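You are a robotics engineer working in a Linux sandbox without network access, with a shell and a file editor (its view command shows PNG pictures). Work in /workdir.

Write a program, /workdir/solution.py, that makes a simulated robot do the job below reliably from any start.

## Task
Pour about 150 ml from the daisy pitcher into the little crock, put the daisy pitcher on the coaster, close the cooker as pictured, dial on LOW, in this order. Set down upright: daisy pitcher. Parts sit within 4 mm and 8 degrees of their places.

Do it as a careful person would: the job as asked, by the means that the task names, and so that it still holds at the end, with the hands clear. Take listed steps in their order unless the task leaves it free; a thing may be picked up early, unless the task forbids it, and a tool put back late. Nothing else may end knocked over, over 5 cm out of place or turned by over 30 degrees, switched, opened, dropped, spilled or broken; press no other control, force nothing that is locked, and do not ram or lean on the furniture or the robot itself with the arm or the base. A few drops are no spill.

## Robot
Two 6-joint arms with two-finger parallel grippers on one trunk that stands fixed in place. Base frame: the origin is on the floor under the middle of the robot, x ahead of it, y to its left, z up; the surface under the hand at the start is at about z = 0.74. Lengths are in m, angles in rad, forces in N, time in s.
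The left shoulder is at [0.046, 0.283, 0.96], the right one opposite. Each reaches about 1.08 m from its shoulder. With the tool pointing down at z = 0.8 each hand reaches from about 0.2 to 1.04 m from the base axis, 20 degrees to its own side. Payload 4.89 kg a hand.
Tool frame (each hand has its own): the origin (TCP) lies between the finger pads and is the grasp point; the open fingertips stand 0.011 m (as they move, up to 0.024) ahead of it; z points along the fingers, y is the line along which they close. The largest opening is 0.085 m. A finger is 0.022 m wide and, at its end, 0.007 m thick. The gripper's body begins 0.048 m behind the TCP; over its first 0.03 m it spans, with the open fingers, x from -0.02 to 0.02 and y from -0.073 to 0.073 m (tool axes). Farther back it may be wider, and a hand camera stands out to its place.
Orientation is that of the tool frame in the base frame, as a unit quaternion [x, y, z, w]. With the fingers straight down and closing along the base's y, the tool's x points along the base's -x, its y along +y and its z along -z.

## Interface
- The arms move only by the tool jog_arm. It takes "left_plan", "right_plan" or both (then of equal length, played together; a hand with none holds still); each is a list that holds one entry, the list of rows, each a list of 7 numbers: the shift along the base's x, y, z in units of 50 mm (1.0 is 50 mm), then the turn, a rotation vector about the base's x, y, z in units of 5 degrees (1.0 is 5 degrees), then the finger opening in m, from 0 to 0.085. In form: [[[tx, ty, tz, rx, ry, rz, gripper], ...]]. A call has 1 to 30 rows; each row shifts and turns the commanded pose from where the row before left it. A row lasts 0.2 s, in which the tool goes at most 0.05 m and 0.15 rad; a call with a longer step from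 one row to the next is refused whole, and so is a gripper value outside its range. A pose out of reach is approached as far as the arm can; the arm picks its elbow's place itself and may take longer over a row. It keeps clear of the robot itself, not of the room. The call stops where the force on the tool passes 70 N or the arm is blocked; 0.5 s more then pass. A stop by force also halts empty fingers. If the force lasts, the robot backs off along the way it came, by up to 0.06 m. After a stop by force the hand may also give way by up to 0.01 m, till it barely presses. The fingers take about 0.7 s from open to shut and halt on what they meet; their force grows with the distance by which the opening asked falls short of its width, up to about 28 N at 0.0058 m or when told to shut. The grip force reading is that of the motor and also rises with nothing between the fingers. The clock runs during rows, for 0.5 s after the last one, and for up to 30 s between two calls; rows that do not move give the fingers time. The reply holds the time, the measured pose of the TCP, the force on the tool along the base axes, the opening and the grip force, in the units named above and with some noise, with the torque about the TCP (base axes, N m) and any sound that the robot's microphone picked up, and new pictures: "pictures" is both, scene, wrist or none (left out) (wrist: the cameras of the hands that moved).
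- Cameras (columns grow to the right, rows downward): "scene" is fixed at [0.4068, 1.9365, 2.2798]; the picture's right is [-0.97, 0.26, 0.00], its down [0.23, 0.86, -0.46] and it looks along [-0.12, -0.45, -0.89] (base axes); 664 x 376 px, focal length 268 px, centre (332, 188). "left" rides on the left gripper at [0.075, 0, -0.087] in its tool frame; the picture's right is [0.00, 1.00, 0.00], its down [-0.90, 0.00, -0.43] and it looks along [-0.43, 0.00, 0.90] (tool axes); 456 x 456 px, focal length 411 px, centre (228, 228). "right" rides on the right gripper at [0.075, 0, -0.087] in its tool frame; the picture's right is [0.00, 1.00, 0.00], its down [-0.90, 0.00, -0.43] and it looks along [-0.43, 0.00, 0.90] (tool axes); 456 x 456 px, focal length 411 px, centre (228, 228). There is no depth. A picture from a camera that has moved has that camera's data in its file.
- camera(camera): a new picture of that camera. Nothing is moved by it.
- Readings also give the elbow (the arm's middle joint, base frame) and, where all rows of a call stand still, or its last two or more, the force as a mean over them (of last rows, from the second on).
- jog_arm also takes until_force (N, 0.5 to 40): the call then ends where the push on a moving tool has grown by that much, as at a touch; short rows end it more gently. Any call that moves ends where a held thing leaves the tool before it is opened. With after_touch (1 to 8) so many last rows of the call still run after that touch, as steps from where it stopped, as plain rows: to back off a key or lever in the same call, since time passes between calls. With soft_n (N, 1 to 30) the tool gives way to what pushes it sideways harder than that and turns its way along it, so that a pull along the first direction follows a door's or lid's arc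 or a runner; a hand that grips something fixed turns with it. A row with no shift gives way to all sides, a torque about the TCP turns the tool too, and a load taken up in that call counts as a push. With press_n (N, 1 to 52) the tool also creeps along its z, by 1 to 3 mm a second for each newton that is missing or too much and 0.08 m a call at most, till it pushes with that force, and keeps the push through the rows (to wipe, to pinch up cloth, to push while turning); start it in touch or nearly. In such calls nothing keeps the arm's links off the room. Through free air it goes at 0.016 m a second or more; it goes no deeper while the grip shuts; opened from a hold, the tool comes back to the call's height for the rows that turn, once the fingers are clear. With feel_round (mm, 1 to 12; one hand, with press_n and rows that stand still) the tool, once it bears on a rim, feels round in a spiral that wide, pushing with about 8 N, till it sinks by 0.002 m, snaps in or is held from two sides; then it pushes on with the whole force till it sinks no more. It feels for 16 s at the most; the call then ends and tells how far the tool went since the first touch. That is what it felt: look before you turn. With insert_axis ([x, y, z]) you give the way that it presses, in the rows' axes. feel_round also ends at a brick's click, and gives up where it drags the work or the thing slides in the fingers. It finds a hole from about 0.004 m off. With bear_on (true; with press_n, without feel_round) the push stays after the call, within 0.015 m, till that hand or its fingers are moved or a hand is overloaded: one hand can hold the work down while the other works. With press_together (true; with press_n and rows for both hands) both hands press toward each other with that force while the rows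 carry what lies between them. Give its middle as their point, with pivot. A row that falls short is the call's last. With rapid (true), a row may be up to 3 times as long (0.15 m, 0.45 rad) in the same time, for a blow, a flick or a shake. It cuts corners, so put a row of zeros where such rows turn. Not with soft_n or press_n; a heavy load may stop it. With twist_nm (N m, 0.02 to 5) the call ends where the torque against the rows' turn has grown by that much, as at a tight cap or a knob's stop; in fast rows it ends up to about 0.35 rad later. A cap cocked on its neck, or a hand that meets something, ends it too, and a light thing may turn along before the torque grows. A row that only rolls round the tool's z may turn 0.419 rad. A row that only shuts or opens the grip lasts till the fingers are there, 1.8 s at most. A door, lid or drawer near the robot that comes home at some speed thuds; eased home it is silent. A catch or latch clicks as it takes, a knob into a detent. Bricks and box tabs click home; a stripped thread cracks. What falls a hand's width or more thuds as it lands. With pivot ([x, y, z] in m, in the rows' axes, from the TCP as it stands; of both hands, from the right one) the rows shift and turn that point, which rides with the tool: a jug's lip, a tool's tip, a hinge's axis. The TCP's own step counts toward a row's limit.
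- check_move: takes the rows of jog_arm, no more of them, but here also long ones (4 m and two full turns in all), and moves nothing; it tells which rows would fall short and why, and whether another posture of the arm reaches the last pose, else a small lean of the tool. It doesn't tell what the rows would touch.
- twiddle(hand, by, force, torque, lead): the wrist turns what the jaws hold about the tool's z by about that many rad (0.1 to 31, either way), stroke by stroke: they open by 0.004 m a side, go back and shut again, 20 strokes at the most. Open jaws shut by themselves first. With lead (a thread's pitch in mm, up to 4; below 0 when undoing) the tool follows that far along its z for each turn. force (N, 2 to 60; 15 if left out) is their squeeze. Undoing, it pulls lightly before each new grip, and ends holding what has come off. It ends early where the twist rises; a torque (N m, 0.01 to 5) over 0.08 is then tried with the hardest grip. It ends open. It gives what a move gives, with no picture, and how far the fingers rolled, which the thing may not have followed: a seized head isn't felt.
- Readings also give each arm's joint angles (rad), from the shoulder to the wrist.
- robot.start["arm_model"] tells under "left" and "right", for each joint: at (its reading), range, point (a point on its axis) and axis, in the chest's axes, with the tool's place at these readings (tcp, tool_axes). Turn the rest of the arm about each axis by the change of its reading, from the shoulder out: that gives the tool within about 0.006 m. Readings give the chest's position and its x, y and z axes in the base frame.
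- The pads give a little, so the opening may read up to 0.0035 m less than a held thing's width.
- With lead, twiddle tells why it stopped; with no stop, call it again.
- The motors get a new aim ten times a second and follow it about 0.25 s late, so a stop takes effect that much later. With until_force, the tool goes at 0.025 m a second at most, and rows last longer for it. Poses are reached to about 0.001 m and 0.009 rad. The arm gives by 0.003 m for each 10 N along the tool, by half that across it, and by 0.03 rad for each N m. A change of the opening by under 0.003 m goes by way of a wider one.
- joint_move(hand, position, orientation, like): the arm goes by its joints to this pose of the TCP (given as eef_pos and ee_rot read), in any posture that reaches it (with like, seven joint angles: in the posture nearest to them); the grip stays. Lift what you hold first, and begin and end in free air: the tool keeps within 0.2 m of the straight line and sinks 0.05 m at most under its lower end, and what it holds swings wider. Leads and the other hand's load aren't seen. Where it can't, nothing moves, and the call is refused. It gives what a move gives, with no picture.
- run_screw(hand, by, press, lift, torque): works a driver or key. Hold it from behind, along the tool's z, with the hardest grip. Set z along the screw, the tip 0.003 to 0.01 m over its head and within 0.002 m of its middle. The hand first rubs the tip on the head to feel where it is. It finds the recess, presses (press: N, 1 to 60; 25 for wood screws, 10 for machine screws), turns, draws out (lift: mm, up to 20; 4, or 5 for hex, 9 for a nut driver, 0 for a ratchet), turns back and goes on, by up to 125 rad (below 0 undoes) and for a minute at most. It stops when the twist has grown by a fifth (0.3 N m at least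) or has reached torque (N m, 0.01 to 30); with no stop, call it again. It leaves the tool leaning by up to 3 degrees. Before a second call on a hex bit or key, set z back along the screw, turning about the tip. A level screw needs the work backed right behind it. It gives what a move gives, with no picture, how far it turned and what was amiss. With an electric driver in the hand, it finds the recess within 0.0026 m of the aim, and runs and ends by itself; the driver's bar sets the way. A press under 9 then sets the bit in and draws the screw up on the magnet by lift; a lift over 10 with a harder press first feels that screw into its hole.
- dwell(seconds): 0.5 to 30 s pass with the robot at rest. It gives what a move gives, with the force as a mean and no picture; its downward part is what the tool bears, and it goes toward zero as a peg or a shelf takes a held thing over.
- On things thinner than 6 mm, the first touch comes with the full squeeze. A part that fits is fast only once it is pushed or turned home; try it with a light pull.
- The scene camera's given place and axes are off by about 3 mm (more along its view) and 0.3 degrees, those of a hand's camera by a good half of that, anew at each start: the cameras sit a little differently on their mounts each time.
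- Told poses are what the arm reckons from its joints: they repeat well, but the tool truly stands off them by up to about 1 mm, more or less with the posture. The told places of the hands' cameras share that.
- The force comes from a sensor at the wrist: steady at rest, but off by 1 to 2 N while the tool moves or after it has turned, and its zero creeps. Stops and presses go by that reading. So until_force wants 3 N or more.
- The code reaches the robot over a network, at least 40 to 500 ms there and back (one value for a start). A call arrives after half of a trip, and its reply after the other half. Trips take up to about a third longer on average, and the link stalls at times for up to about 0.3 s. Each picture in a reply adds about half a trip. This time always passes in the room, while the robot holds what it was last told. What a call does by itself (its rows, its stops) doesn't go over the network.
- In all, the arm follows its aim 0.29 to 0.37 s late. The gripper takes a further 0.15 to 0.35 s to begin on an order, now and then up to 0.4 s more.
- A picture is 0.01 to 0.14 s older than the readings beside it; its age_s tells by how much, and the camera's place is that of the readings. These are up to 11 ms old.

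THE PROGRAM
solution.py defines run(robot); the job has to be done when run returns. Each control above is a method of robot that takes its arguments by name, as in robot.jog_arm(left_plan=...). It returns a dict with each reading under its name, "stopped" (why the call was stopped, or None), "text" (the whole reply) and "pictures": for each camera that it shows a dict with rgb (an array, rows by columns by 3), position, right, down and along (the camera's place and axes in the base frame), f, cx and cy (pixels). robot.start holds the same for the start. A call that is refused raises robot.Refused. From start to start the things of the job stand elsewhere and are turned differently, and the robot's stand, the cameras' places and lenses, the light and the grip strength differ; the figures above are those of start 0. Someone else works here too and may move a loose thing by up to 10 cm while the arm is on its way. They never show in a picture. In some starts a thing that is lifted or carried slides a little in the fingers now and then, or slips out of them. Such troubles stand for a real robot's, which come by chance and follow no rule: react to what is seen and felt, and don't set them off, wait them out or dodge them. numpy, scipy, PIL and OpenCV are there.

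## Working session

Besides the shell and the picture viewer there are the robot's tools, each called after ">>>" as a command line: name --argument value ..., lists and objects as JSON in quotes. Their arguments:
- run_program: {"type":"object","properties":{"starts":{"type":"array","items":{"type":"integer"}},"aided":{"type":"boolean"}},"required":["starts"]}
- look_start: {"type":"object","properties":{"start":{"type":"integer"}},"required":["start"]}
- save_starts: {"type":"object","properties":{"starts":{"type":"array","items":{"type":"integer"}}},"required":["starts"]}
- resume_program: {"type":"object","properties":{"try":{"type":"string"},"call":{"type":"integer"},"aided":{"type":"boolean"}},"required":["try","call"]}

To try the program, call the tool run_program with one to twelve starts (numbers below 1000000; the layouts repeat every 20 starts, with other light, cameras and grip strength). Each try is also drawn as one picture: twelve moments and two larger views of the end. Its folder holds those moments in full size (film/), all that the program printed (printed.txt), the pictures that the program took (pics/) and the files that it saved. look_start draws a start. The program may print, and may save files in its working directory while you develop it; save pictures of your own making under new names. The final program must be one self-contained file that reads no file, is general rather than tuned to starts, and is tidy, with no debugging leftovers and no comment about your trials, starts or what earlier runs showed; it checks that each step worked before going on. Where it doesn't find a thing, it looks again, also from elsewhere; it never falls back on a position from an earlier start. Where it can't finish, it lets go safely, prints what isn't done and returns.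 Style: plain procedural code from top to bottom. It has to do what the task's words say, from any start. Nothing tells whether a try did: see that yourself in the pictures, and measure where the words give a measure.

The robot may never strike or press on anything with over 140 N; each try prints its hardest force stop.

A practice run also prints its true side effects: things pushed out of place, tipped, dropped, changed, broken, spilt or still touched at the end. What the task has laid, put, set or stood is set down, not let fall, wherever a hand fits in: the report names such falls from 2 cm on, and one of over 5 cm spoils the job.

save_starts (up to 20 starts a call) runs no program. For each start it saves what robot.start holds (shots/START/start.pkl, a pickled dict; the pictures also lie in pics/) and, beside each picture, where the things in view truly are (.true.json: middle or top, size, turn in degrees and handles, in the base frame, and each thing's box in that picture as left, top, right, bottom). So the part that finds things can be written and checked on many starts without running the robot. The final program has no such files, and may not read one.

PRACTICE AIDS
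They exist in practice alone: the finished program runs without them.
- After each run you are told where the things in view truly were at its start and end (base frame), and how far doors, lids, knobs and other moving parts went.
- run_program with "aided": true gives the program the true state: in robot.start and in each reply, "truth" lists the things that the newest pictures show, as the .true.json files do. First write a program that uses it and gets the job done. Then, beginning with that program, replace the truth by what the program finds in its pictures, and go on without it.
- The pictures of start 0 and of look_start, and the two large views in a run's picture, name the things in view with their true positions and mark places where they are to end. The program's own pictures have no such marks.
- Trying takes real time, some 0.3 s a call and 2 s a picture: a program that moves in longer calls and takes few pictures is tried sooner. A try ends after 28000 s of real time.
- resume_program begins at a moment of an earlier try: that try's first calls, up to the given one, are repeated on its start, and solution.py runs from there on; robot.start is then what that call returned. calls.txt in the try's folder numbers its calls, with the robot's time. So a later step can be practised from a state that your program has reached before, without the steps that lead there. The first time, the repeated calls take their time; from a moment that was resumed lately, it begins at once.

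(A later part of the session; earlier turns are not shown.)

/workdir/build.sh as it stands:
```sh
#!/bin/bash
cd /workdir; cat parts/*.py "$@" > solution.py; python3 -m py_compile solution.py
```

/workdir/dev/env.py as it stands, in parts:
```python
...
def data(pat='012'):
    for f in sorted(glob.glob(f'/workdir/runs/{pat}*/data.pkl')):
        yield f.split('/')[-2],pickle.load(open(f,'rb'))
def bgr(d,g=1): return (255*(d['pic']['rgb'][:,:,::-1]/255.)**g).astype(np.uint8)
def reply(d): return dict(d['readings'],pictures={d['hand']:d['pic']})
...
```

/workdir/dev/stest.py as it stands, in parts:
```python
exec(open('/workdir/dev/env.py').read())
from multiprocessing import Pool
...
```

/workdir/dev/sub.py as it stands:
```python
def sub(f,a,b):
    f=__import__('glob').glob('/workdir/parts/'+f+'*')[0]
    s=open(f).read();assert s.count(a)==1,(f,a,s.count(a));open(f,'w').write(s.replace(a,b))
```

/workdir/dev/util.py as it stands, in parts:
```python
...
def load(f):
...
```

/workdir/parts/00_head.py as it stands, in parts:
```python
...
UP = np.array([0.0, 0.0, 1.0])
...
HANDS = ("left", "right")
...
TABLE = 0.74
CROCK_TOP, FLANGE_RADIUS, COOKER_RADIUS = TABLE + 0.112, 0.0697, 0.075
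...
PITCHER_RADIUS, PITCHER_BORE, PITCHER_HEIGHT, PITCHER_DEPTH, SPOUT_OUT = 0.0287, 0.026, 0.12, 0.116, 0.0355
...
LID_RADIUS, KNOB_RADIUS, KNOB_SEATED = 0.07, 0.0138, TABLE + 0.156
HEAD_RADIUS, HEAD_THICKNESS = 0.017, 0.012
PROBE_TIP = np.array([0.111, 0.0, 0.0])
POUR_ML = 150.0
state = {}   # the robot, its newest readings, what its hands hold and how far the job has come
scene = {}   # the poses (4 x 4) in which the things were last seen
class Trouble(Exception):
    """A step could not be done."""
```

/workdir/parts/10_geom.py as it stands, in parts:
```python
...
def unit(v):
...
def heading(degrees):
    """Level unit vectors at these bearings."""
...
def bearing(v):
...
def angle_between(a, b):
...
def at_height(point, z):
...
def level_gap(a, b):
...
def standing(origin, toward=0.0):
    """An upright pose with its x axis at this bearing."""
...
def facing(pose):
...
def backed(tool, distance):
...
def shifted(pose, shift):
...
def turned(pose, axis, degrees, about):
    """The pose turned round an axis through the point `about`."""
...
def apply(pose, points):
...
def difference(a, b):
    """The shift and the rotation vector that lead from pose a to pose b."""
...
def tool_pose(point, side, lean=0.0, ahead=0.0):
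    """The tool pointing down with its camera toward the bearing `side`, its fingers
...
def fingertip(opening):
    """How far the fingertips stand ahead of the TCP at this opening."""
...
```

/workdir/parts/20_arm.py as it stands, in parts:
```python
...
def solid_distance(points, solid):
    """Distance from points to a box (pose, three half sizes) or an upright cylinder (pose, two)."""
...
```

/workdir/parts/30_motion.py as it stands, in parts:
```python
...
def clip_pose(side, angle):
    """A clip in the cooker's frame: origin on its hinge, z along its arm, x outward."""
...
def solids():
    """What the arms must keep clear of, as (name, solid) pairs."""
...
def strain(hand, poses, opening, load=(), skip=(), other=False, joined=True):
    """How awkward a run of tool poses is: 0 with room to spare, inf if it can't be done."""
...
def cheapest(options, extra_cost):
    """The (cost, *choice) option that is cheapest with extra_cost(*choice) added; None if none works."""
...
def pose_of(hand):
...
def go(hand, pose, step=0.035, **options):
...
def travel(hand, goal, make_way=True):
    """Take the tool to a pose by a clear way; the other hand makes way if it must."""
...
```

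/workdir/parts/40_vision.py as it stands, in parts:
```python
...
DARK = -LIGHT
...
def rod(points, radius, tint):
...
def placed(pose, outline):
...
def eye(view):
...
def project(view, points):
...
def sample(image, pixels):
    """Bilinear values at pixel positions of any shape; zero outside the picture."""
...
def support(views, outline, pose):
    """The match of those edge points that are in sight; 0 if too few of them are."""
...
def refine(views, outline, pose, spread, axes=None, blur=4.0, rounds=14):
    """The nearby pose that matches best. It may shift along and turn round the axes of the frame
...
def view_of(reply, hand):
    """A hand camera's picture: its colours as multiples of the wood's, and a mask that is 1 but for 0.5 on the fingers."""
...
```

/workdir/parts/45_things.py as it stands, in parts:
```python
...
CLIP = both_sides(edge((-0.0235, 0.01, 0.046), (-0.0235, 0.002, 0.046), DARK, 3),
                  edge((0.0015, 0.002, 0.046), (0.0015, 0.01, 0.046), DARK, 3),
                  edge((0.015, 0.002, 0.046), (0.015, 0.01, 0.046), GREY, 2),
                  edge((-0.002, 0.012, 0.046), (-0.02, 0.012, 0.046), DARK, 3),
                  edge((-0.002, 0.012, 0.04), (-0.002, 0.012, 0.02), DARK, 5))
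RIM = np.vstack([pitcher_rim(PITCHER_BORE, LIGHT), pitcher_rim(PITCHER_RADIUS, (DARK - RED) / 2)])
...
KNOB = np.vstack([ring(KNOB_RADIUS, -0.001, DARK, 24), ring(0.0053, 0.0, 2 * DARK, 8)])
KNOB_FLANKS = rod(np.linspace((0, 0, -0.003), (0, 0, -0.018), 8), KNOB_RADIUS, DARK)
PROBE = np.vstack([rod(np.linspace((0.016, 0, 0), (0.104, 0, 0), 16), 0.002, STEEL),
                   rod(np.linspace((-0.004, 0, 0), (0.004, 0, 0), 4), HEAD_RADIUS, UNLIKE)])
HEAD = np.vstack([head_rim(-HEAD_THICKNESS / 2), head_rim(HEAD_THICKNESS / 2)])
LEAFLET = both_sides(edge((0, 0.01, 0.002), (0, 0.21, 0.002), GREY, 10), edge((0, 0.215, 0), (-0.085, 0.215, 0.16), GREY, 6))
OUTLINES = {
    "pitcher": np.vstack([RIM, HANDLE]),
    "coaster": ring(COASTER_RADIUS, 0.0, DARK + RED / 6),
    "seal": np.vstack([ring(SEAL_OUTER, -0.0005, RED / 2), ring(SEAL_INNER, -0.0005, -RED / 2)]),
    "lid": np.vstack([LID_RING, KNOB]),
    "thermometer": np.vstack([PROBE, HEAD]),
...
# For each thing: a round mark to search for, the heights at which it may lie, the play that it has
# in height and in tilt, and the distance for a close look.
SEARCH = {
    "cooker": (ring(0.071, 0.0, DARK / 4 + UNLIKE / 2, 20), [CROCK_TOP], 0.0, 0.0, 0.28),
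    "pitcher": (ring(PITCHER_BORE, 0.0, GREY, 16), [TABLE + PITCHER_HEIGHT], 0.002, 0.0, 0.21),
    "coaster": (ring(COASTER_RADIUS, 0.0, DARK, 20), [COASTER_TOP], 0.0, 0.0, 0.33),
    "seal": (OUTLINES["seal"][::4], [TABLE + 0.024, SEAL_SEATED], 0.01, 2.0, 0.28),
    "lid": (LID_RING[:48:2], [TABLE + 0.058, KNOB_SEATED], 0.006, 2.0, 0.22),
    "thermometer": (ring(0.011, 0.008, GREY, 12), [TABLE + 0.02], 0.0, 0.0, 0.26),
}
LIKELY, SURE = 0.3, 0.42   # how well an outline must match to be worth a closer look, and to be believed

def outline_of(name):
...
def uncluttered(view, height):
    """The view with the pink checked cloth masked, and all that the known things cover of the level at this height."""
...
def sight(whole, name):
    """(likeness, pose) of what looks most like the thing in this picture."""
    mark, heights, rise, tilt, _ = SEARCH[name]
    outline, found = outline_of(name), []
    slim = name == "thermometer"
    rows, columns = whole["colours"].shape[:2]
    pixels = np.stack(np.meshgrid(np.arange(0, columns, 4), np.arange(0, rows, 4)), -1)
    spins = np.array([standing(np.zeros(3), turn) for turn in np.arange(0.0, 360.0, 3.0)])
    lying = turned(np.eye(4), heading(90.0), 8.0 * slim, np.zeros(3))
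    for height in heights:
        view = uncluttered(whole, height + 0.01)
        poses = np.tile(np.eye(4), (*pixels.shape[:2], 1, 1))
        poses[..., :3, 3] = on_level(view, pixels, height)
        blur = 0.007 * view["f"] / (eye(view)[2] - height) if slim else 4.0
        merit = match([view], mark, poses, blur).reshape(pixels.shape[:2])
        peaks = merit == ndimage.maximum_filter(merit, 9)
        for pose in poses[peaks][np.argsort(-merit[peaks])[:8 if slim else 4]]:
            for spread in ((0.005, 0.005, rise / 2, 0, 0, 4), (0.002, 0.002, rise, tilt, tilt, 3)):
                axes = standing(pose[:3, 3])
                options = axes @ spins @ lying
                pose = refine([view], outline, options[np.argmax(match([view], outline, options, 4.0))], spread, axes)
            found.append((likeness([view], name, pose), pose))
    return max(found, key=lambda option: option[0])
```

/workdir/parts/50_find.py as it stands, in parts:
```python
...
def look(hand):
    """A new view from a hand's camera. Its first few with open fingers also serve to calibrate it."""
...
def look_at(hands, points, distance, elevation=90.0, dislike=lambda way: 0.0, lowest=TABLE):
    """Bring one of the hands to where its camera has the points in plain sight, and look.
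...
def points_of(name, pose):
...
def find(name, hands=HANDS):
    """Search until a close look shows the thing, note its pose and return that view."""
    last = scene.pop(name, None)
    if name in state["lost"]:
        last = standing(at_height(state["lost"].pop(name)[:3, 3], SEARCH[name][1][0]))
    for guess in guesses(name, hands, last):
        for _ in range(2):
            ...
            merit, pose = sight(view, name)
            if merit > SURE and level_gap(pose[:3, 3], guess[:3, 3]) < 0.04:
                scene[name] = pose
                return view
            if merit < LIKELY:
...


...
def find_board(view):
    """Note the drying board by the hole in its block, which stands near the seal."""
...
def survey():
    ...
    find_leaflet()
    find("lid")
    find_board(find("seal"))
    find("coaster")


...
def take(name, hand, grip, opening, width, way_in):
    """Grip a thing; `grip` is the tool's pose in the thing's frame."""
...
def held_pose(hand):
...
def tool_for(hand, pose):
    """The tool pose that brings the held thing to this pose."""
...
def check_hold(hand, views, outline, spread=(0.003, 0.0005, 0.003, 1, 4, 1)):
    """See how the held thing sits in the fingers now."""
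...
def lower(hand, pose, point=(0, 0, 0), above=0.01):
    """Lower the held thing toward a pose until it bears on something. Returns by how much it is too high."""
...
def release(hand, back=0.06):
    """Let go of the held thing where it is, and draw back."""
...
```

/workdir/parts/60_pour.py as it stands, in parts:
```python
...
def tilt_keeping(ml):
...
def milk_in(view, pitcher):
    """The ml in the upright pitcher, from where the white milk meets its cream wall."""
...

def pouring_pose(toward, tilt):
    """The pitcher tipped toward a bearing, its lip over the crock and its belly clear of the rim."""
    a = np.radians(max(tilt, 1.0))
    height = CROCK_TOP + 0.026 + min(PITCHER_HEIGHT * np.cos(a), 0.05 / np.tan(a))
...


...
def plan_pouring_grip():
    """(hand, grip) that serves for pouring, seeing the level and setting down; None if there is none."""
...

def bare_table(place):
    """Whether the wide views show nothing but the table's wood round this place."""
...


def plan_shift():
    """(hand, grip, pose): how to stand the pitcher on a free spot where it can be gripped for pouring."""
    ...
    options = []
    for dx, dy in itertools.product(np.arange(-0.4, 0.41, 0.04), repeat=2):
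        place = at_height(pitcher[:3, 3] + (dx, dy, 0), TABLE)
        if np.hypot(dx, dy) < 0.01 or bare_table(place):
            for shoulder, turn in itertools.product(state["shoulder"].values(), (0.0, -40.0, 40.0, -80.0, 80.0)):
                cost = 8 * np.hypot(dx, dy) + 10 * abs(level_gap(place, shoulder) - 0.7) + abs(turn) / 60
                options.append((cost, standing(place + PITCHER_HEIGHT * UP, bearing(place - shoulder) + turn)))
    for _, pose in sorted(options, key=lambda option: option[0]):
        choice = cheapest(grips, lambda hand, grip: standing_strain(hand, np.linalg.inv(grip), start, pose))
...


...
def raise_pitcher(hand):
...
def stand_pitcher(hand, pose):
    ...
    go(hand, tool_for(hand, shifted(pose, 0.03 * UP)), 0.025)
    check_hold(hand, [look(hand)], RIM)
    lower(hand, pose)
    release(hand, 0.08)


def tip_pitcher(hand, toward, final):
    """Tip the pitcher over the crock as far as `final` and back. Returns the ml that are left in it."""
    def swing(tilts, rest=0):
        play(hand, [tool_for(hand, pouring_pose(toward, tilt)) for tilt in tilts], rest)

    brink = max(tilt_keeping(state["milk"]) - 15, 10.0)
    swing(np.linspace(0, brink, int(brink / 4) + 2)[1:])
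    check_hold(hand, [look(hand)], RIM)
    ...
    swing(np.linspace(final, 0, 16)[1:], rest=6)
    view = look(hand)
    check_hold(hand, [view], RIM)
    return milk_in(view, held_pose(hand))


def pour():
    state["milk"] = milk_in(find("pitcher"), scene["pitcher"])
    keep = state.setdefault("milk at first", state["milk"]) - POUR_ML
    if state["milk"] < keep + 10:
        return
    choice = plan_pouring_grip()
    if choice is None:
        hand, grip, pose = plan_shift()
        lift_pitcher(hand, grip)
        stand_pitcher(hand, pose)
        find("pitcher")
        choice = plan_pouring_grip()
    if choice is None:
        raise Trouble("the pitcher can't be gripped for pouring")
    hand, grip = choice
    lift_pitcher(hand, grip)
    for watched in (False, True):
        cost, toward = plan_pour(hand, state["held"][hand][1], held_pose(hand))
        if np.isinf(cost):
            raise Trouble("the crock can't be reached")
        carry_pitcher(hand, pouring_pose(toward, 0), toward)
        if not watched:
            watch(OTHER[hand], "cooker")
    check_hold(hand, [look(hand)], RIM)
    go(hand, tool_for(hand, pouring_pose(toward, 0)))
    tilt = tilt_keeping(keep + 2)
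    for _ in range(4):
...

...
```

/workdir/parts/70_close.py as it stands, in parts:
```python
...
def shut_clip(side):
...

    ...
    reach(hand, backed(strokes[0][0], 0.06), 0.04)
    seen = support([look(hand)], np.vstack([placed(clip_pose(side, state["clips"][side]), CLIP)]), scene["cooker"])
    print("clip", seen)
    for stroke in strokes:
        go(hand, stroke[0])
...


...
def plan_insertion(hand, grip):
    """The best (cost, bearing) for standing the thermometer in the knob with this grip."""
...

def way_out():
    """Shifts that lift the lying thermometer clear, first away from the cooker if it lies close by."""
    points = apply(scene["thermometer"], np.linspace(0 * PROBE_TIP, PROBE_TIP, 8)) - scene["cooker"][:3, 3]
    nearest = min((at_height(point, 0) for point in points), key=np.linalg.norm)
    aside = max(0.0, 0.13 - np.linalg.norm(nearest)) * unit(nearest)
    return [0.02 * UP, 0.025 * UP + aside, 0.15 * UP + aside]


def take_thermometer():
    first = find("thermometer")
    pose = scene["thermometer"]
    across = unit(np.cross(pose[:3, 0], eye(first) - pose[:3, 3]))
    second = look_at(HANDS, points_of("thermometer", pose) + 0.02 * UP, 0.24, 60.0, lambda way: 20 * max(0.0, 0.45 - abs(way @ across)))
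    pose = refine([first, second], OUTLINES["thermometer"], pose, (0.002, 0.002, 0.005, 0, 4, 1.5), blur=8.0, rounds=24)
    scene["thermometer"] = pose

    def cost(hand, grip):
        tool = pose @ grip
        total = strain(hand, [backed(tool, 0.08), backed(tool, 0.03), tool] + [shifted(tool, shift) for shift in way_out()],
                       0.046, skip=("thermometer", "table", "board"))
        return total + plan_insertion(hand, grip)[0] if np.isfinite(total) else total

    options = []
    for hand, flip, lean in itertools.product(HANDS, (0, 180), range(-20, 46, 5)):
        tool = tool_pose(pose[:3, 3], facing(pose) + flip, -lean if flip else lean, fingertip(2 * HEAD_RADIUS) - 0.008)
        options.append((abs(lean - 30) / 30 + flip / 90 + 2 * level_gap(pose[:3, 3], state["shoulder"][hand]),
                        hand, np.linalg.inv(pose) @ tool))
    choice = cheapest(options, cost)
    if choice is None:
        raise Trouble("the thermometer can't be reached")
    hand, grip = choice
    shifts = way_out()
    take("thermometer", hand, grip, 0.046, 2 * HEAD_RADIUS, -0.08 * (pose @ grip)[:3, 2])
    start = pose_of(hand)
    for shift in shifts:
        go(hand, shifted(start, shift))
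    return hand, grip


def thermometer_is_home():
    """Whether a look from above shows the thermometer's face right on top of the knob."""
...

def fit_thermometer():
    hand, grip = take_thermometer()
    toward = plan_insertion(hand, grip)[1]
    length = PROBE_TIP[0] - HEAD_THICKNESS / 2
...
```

View /workdir/view/a.png

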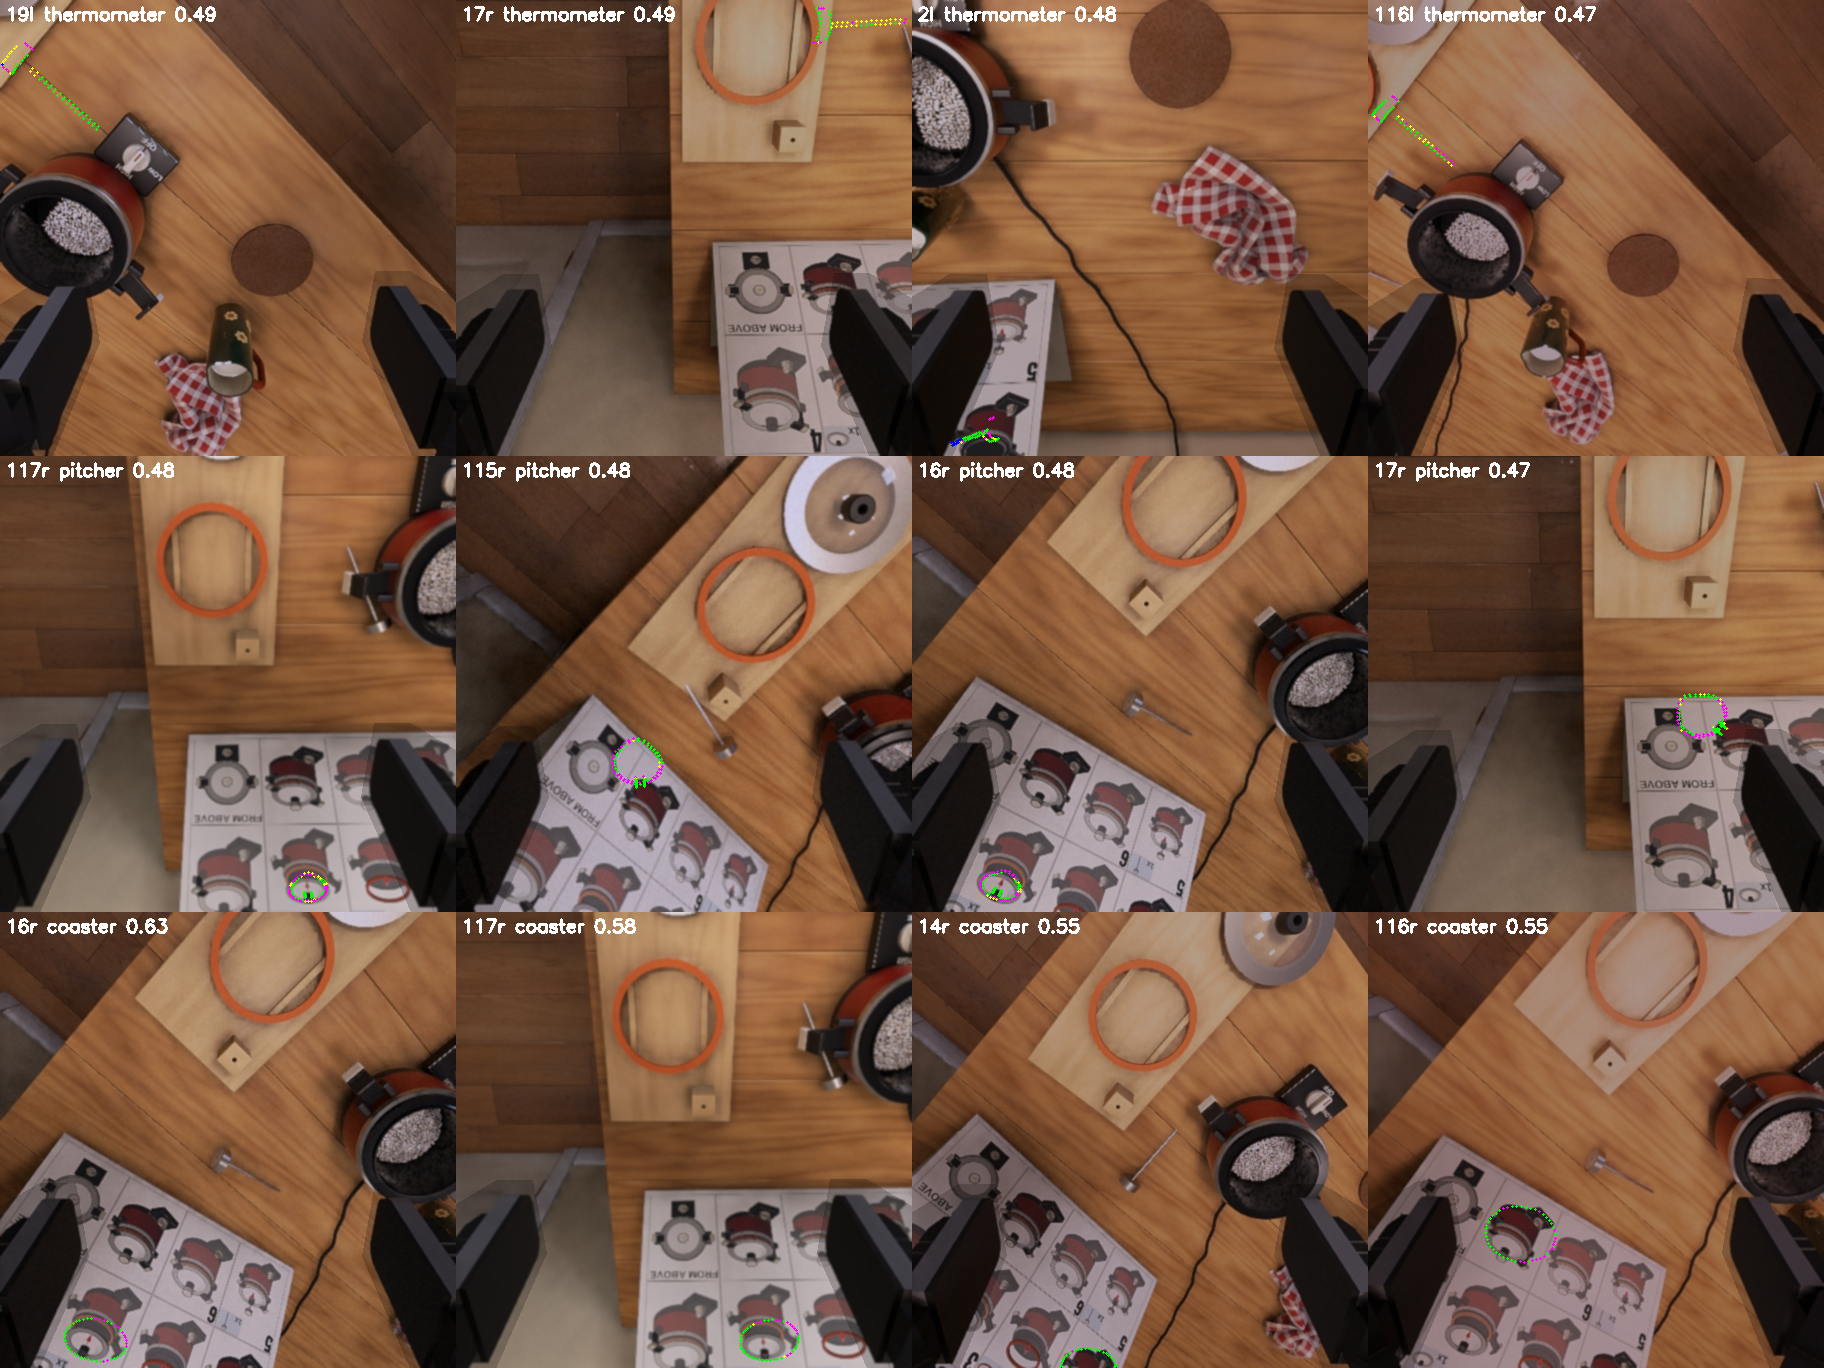

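```bash
cd /workdir && df -h . | tail -1 && python3 - <<'E'
exec(open('dev/sub.py').read())
sub('45','''# in height and in tilt, and the distance for a close look.''','''# in height and in tilt, the distance for a close look, and how well that look must match it.''')
sub('45','0.0, 0.0, 0.28),','0.0, 0.0, 0.28, 0.45),')
sub('45','0.002, 0.0, 0.21),','0.002, 0.0, 0.21, 0.62),')
sub('45','0.0, 0.0, 0.33),','0.0, 0.0, 0.33, 0.62),')
sub('45','0.01, 2.0, 0.28),','0.01, 2.0, 0.28, 0.55),')
sub('45','0.006, 2.0, 0.22),','0.006, 2.0, 0.22, 0.5),')
sub('45','0.0, 0.0, 0.26),','0.0, 0.0, 0.26, 0.52),')
sub('45','''LIKELY, SURE = 0.3, 0.42   # how well an outline must match to be worth a closer look, and to be believed''','''LIKELY, SURE = 0.3, 0.42   # how well an outline must match to be worth a look, and to be believed where it is expected''')
sub('45','mark, heights, rise, tilt, _ = SEARCH[name]','mark, heights, rise, tilt = SEARCH[name][:4]')
sub('50','if merit > SURE and level_gap(pose[:3, 3], guess','if merit > SEARCH[name][5] and level_gap(pose[:3, 3], guess')
sub('50','''    find("lid")
    find_board(find("seal"))
    find("coaster")
''','''    find("pitcher")
    find("coaster")
    find_board(find("seal"))
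    find("lid")
    find("thermometer")


def bare_table(place):
    """Whether the wide views show nothing but the table's wood round this place."""
    points = np.vstack([place + radius * heading(np.arange(0.0, 360.0, 4.0)) for radius in (0.01, 0.025, 0.04, 0.055)])
    if any(solid_distance(place + np.outer([0.0, 0.05, 0.1], UP), solid).min() < 0.075 for name, solid in solids() if name != "table"):
        return False
    for view in state["overviews"]:
        colours = sample(view["colours"], project(view, points))
        if colours[:, 3].min() > 0.99 and colours[:, 0].min() > 0.5 and np.ptp(colours[:, :3], axis=1).max() < 0.4:
            return True
    return False


def free_spots(near):
    """Bare places on the table round a point, the nearest first."""
    shifts = sorted(itertools.product(np.arange(-0.4, 0.41, 0.04), np.arange(-0.4, 0.41, 0.04), [0.0]), key=np.linalg.norm)
    return list(filter(bare_table, at_height(near, TABLE) + shifts))
''')
s=open('parts/60_pour.py').read();a=s.index('def bare_table');b=s.index('def plan_shift');open('parts/60_pour.py','w').write(s[:a]+s[b:])
sub('60','''    for dx, dy in itertools.product(np.arange(-0.4, 0.41, 0.04), repeat=2):
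        place = at_height(pitcher[:3, 3] + (dx, dy, 0), TABLE)
        if np.hypot(dx, dy) < 0.01 or bare_table(place):
            for shoulder, turn in itertools.product(state["shoulder"].values(), (0.0, -40.0, 40.0, -80.0, 80.0)):
                cost = 8 * np.hypot(dx, dy) + 10 * abs(level_gap(place, shoulder) - 0.7) + abs(turn) / 60
                options.append((cost, standing(place + PITCHER_HEIGHT * UP, bearing(place - shoulder) + turn)))
''','''    for place in [at_height(pitcher[:3, 3], TABLE)] + free_spots(pitcher[:3, 3]):
        for shoulder, turn in itertools.product(state["shoulder"].values(), (0.0, -40.0, 40.0, -80.0, 80.0)):
            cost = 8 * level_gap(place, pitcher[:3, 3]) + 10 * abs(level_gap(place, shoulder) - 0.7) + abs(turn) / 60
            options.append((cost, standing(place + PITCHER_HEIGHT * UP, bearing(place - shoulder) + turn)))
''')
sub('60','''    state["milk"] = milk_in(find("pitcher"), scene["pitcher"])
    keep = state.setdefault("milk at first", state["milk"]) - POUR_ML
    if state["milk"] < keep + 10:
        return
    choice = plan_pouring_grip()
''','''    find("pitcher")
    choice = plan_pouring_grip()
''')
sub('60','''    check_hold(hand, [look(hand)], RIM)
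    go(hand, tool_for(hand, pouring_pose(toward, 0)))
    tilt = tilt_keeping(keep + 2)
    for _ in range(4):
        state["milk"] = tip_pitcher(hand, toward, min(tilt, 92.0))
        if state["milk"] < max(keep, 0) + 10:
            raise_pitcher(hand)
            return
        tilt += tilt_keeping(keep) - tilt_keeping(state["milk"])
    raise Trouble("too little milk came out")
''','''    milk = milk_in_hand(hand)
    keep = max(state.setdefault("milk at first", milk) - POUR_ML, 0.0)
    tilt = tilt_keeping(keep + 2)
    for _ in range(4):
        if milk < keep + 10:
            raise_pitcher(hand)
            return
        tip_pitcher(hand, toward, max(tilt_keeping(milk) - 15, 10.0), min(tilt, 92.0))
        milk = milk_in_hand(hand)
        tilt += tilt_keeping(keep) - tilt_keeping(milk)
    raise Trouble("too little milk came out")
''')
sub('60','''def tip_pitcher(hand, toward, final):
    """Tip the pitcher over the crock as far as `final` and back. Returns the ml that are left in it."""''','''def milk_in_hand(hand):
    view = look(hand)
    check_hold(hand, [view], RIM)
    return milk_in(view, held_pose(hand))


def tip_pitcher(hand, toward, brink, final):
    """Tip the pitcher over the crock to the brink of pouring, check the hold, tip on to `final` and back."""''')
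sub('60','''    brink = max(tilt_keeping(state["milk"]) - 15, 10.0)
''','''    go(hand, tool_for(hand, pouring_pose(toward, 0)))
''')
sub('60','''    view = look(hand)
    check_hold(hand, [view], RIM)
    return milk_in(view, held_pose(hand))


def pour''','''

def pour''')

s=open('parts/70_close.py').read();a=s.index('def way_out');b=s.index('def thermometer_is_home')
new='''def way_out():
    """Shifts that lift the lying thermometer clear, first away from the cooker if it lies close by."""
    points = apply(scene["thermometer"], np.linspace(0 * PROBE_TIP, PROBE_TIP, 8)) - scene["cooker"][:3, 3]
    nearest = min((at_height(point, 0) for point in points), key=np.linalg.norm)
    aside = max(0.0, 0.125 - np.linalg.norm(nearest)) * unit(nearest)
    return [0.015 * UP + 0.4 * aside, 0.025 * UP + aside, 0.15 * UP + aside]


def locate_thermometer():
    """Find the thermometer, and its height and slope by a second look from one side."""
    first = find("thermometer")
    pose = scene.pop("thermometer")
    across = unit(np.cross(pose[:3, 0], eye(first) - pose[:3, 3]))
    second = look_at(HANDS, points_of("thermometer", pose), 0.24, 60.0, lambda way: 20 * max(0.0, 0.45 - abs(way @ across)))
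    views = [uncluttered(view, TABLE + 0.03) for view in (first, second)]
    scene["thermometer"] = refine(views, OUTLINES["thermometer"], pose, (0.002, 0.002, 0.005, 0, 4, 1.5), blur=8.0, rounds=24)


def lifting_strain(hand, grip, opening):
    tool = scene["thermometer"] @ grip
    poses = [backed(tool, 0.08), backed(tool, 0.03), tool] + [shifted(tool, shift) for shift in way_out()]
    return strain(hand, poses, opening, skip=("thermometer", "table", "board"))


def lift_thermometer(hand, grip, opening, width):
    shifts = way_out()
    take("thermometer", hand, grip, opening, width, -0.08 * (scene["thermometer"] @ grip)[:3, 2])
    start = pose_of(hand)
    for shift in shifts:
        go(hand, shifted(start, shift))


def plan_head_grip():
    """(hand, grip) across the thermometer's head that also serves to stand it in the knob; None if there is none."""
    def cost(hand, grip):
        total = lifting_strain(hand, grip, 0.046)
        return total + plan_insertion(hand, grip)[0] if np.isfinite(total) else total

    pose, options = scene["thermometer"], []
    for hand, flip, lean in itertools.product(HANDS, (0, 180), range(-20, 46, 5)):
        tool = tool_pose(pose[:3, 3], facing(pose) + flip, -lean if flip else lean, fingertip(2 * HEAD_RADIUS) - 0.008)
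        options.append((abs(lean - 30) / 30 + flip / 90 + 2 * level_gap(pose[:3, 3], state["shoulder"][hand]),
                        hand, np.linalg.inv(pose) @ tool))
    return cheapest(options, cost)


def lay_thermometer_free():
    """Take the head by its two faces, and lay the thermometer where it can be gripped across the head."""
    pose = scene["thermometer"]
    grips = [(hand, tool_pose(np.zeros(3), side, lean, fingertip(HEAD_THICKNESS) + 0.006))
             for hand, side, lean in itertools.product(HANDS, (90.0, -90.0), range(-50, 51, 10))]
    grips = [(lifting_strain(hand, grip, 0.03) + grip[2, 2], hand, grip) for hand, grip in grips]
    for place, turn in itertools.product(free_spots(pose[:3, 3]), (0.0, -60.0, 60.0, -120.0, 120.0)):
        along = facing(pose) + turn
        there = standing(place - 0.05 * heading(along) + HEAD_RADIUS * UP, along) @ LYING
        choice = cheapest(grips, lambda hand, grip: strain(
            hand, [there @ grip, shifted(there @ grip, 0.08 * UP)], 0.03, skip=("thermometer", "table")))
        scene["thermometer"] = there
        serves = choice is not None and plan_head_grip() is not None
        scene["thermometer"] = pose
        if serves:
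            hand, grip = choice
            lift_thermometer(hand, grip, 0.03, HEAD_THICKNESS)
            travel(hand, tool_for(hand, shifted(there, 0.08 * UP)))
            lower(hand, there, above=0.015)
            release(hand)
            return


'''
open('parts/70_close.py','w').write(s[:a]+new+s[b:])
sub('70','''    hand, grip = take_thermometer()
''','''    if "thermometer" in scene and scene["thermometer"][2, 3] > CROCK_TOP and thermometer_is_home():
        return
    locate_thermometer()
    if plan_head_grip() is None:
        lay_thermometer_free()
        locate_thermometer()
    choice = plan_head_grip()
    if choice is None:
        raise Trouble("the thermometer can't be reached")
    hand, grip = choice
    lift_thermometer(hand, grip, 0.046, 2 * HEAD_RADIUS)
''')
sub('45','''    lying = turned(np.eye(4), heading(90.0), 8.0 * slim, np.zeros(3))
''','')
sub('45','axes @ spins @ lying','axes @ spins @ (LYING if slim else np.eye(4))')
sub('45','''KNOB_FLANKS = rod(np.linspace((0, 0, -0.003), (0, 0, -0.018), 8), KNOB_RADIUS, DARK)
''','')
sub('45','''LEAFLET = both''','''LYING = turned(np.eye(4), heading(90.0), 8.0, np.zeros(3))   # the thermometer on its head and its tip
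LEAFLET = both''')
sub('70','''    seen = support([look(hand)], np.vstack([placed(clip_pose(side, state["clips"][side]), CLIP)]), scene["cooker"])
    print("clip", seen)
''','''    support([look(hand)], placed(clip_pose(side, state["clips"][side]), CLIP), scene["cooker"])
''')
E
cat > dev/trace.py <<'E'


# ---- dev only
import time,pickle,sys,traceback,copy
TR={};LOG=[];SHOTS=[];CNT=[0]
np.set_printoptions(precision=4,suppress=True,linewidth=200)
def log(*a):
    LOG.append('#%d %.0f '%(CNT[0],state['readings']['clock'] if 'readings' in state else 0)+' '.join(str(x) for x in a))
def _who():
    return '>'.join(f.name for f in traceback.extract_stack() if f.name in globals() and f.name not in('run','_run','succeeds','_who','play','log','look','go'))
def _mm(v): return np.round(1000*np.asarray(v),1)
_N={'cooker':('little crock',None),'pitcher':('daisy pitcher',(-.0175,0,-.06)),'coaster':('coaster',None),'seal':('lid seal',(0,0,-.004)),'lid':('little cooker lid',(0,0,-.025)),'thermometer':('dial thermometer',(.053,0,0))}
def _err(name,pose):
    n,o=_N[name];t=TR.get(n)
    if not t: return ''
    c=np.array(t.get('centre',t.get('top')));e=apply(pose,o or (0,0,0))-c
    return 'err %s%s tilt %.1f/%s'%(_mm(e if o else e[:2]),'' if t['n']==CNT[0] else '(old)',angle_between(pose[:3,2],UP),t.get('tilt',0))
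def _snap():
    return dict(scene=dict(scene),state=copy.deepcopy({k:v for k,v in state.items() if k not in('robot','readings','overviews','finger pictures')}),truth=dict(TR),n=CNT[0])
def _note(r):
    for t in r.get('truth') or []:
        t=dict(t,n=CNT[0]);o=TR.get(t['name']);TR[t['name']]=t
        c=lambda t:np.array(t.get('centre',t.get('top',[0,0,0])))
        if o and np.linalg.norm(c(o)-c(t))>.0025 and not any(_N[n][0]==t['name'] for n,_ in state.get('held',{}).values()): log('MOVED',t['name'],_mm(c(t)-c(o)),'since #%d'%o['n'],c(t),t.get('yaw'),t.get('tilt',''))
    for h,p in (r.get('pictures') or {}).items():
        if h!='scene': SHOTS.append(dict(_snap(),label=_who(),hand=h,pic=dict(p,rgb=cv2.imencode('.png',np.asarray(p['rgb']))[1]),readings={k:v for k,v in r.items() if k not in('pictures','truth')}))
def _wrap(robot):
    class W:
        start=robot.start; Refused=robot.Refused
        def __getattr__(s,n):
            def g(**k):
                r=getattr(robot,n)(**k);CNT[0]+=1
                if n=='jog_arm':
                    h='left' if 'left_plan' in k else 'right'
                    extra=[l[:110] for l in r['text'].split('\n') if l.strip() and not l.startswith(('left','right','chest','clock','truth','pictures'))]
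                    LOG.append('  .%d %.1f %s%d %s F%s w%.4f %.0f %s %s'%(CNT[0],r['clock'],h[0],len(k[h+'_plan'][0]),r[h+'_eef_pos'],r[h+'_force'],r[h+'_grip_width'],r[h+'_finger_force'],_who(),extra or ''))
                _note(r)
                return r
            return g
    _note(robot.start)
    return W()
def _hook(name,say):
    f=globals()[name]
    def g(*a,**k):
        before=_snap();t=time.process_time()
        r=f(*a,**k)
        try:
            s=say(r,before,*a,**k)
            if s is not None: log(name,s,'(%.1fs)'%(time.process_time()-t))
        except Exception as e: log('hook',name,repr(e))
        return r
    globals()[name]=g
_hook('sight',lambda r,b,v,n:'%s %.2f %s %s'%(n,r[0],r[1][:3,3],_err(n,r[1])))
_hook('confirm',lambda r,b,v,n,*a:'%s %s sup %.2f d%s %s'%(n,r,support(v,outline_of(n),scene[n]),_mm((scene[n]-b['scene'][n])[:3,3]),_err(n,scene[n])))
def _ch(r,b,h,v,o,*a):
    n=state['held'][h][0];d=difference(b['state']['held'][h][1],state['held'][h][1])
    return '%s sup %s d%s r%s %s'%(n,[round(float(support([x],o,held_pose(h))),2) for x in v],_mm(d[0]),np.round(np.degrees(d[1]),1),_err(n,held_pose(h)))
_hook('check_hold',_ch)
_hook('milk_in',lambda r,b,*a:'%.0f'%r)
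_hook('tip_pitcher',lambda r,b,*a:str(a))
_hook('lower',lambda r,b,*a,**k:'short %.1f'%(1000*r))
_hook('best_of',lambda r,b,*a:'%s %.2f'%r)
_hook('locate_thermometer',lambda r,b:'%s %s'%(scene['thermometer'][:3,3],_err('thermometer',scene['thermometer'])))
_hook('thermometer_is_home',lambda r,b:r)
_hook('find_leaflet',lambda r,b:'%s %.0f sup %.2f true %s'%(scene['leaflet'][:3,3],facing(scene['leaflet']),support(state['overviews'],LEAFLET,scene['leaflet']),{k:v for k,v in TR.get('slow cooker leaflet',{}).items() if k in('centre','yaw')}))
_hook('find_board',lambda r,b,v:'%s %.0f'%(scene['board'][:3,3],facing(scene['board'])) if 'board' in scene else 'NONE')
for _n in('plan_pouring_grip','plan_shift','plan_head_grip'): _hook(_n,lambda r,b:'None' if r is None else '%s z%s'%(r[0],r[1][:3,2]))
_print=print
def print(*a): log('PRINT',*a);_print('#%d'%CNT[0],*a)
_run=run
def run(robot):
    try: _run(_wrap(robot))
    except Exception: print(traceback.format_exc()[-900:])
    finally:
        open('log.txt','w').write('\n'.join(LOG)+'\n');pickle.dump(SHOTS,open('data.pkl','wb'));pickle.dump(_snap(),open('end.pkl','wb'))
E
echo 'del STEPS[1:]' > dev/only_survey.py; ./build.sh dev/trace.py dev/only_survey.py
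python3 - <<'E'
s=open('/workdir/dev/env.py').read()
s=s.replace("yield f.split('/')[-2],pickle.load(open(f,'rb'))","""D=pickle.load(open(f,'rb'))
        for d in D:
            if d['pic']['rgb'].ndim<3: d['pic']['rgb']=cv2.imdecode(d['pic']['rgb'],1)
        yield f.split('/')[-2],D
def restore(d):
    if 'readings' not in state: start(0)
    scene.clear();scene.update(d['scene']);state.update(__import__('copy').deepcopy(d['state']));state['readings']=reply(d);return view_of(reply(d),d['hand'])""")
open('/workdir/dev/env.py','w').write(s)
E
```

```text
/dev/vda        252G  1.8G   80G   3% /
```

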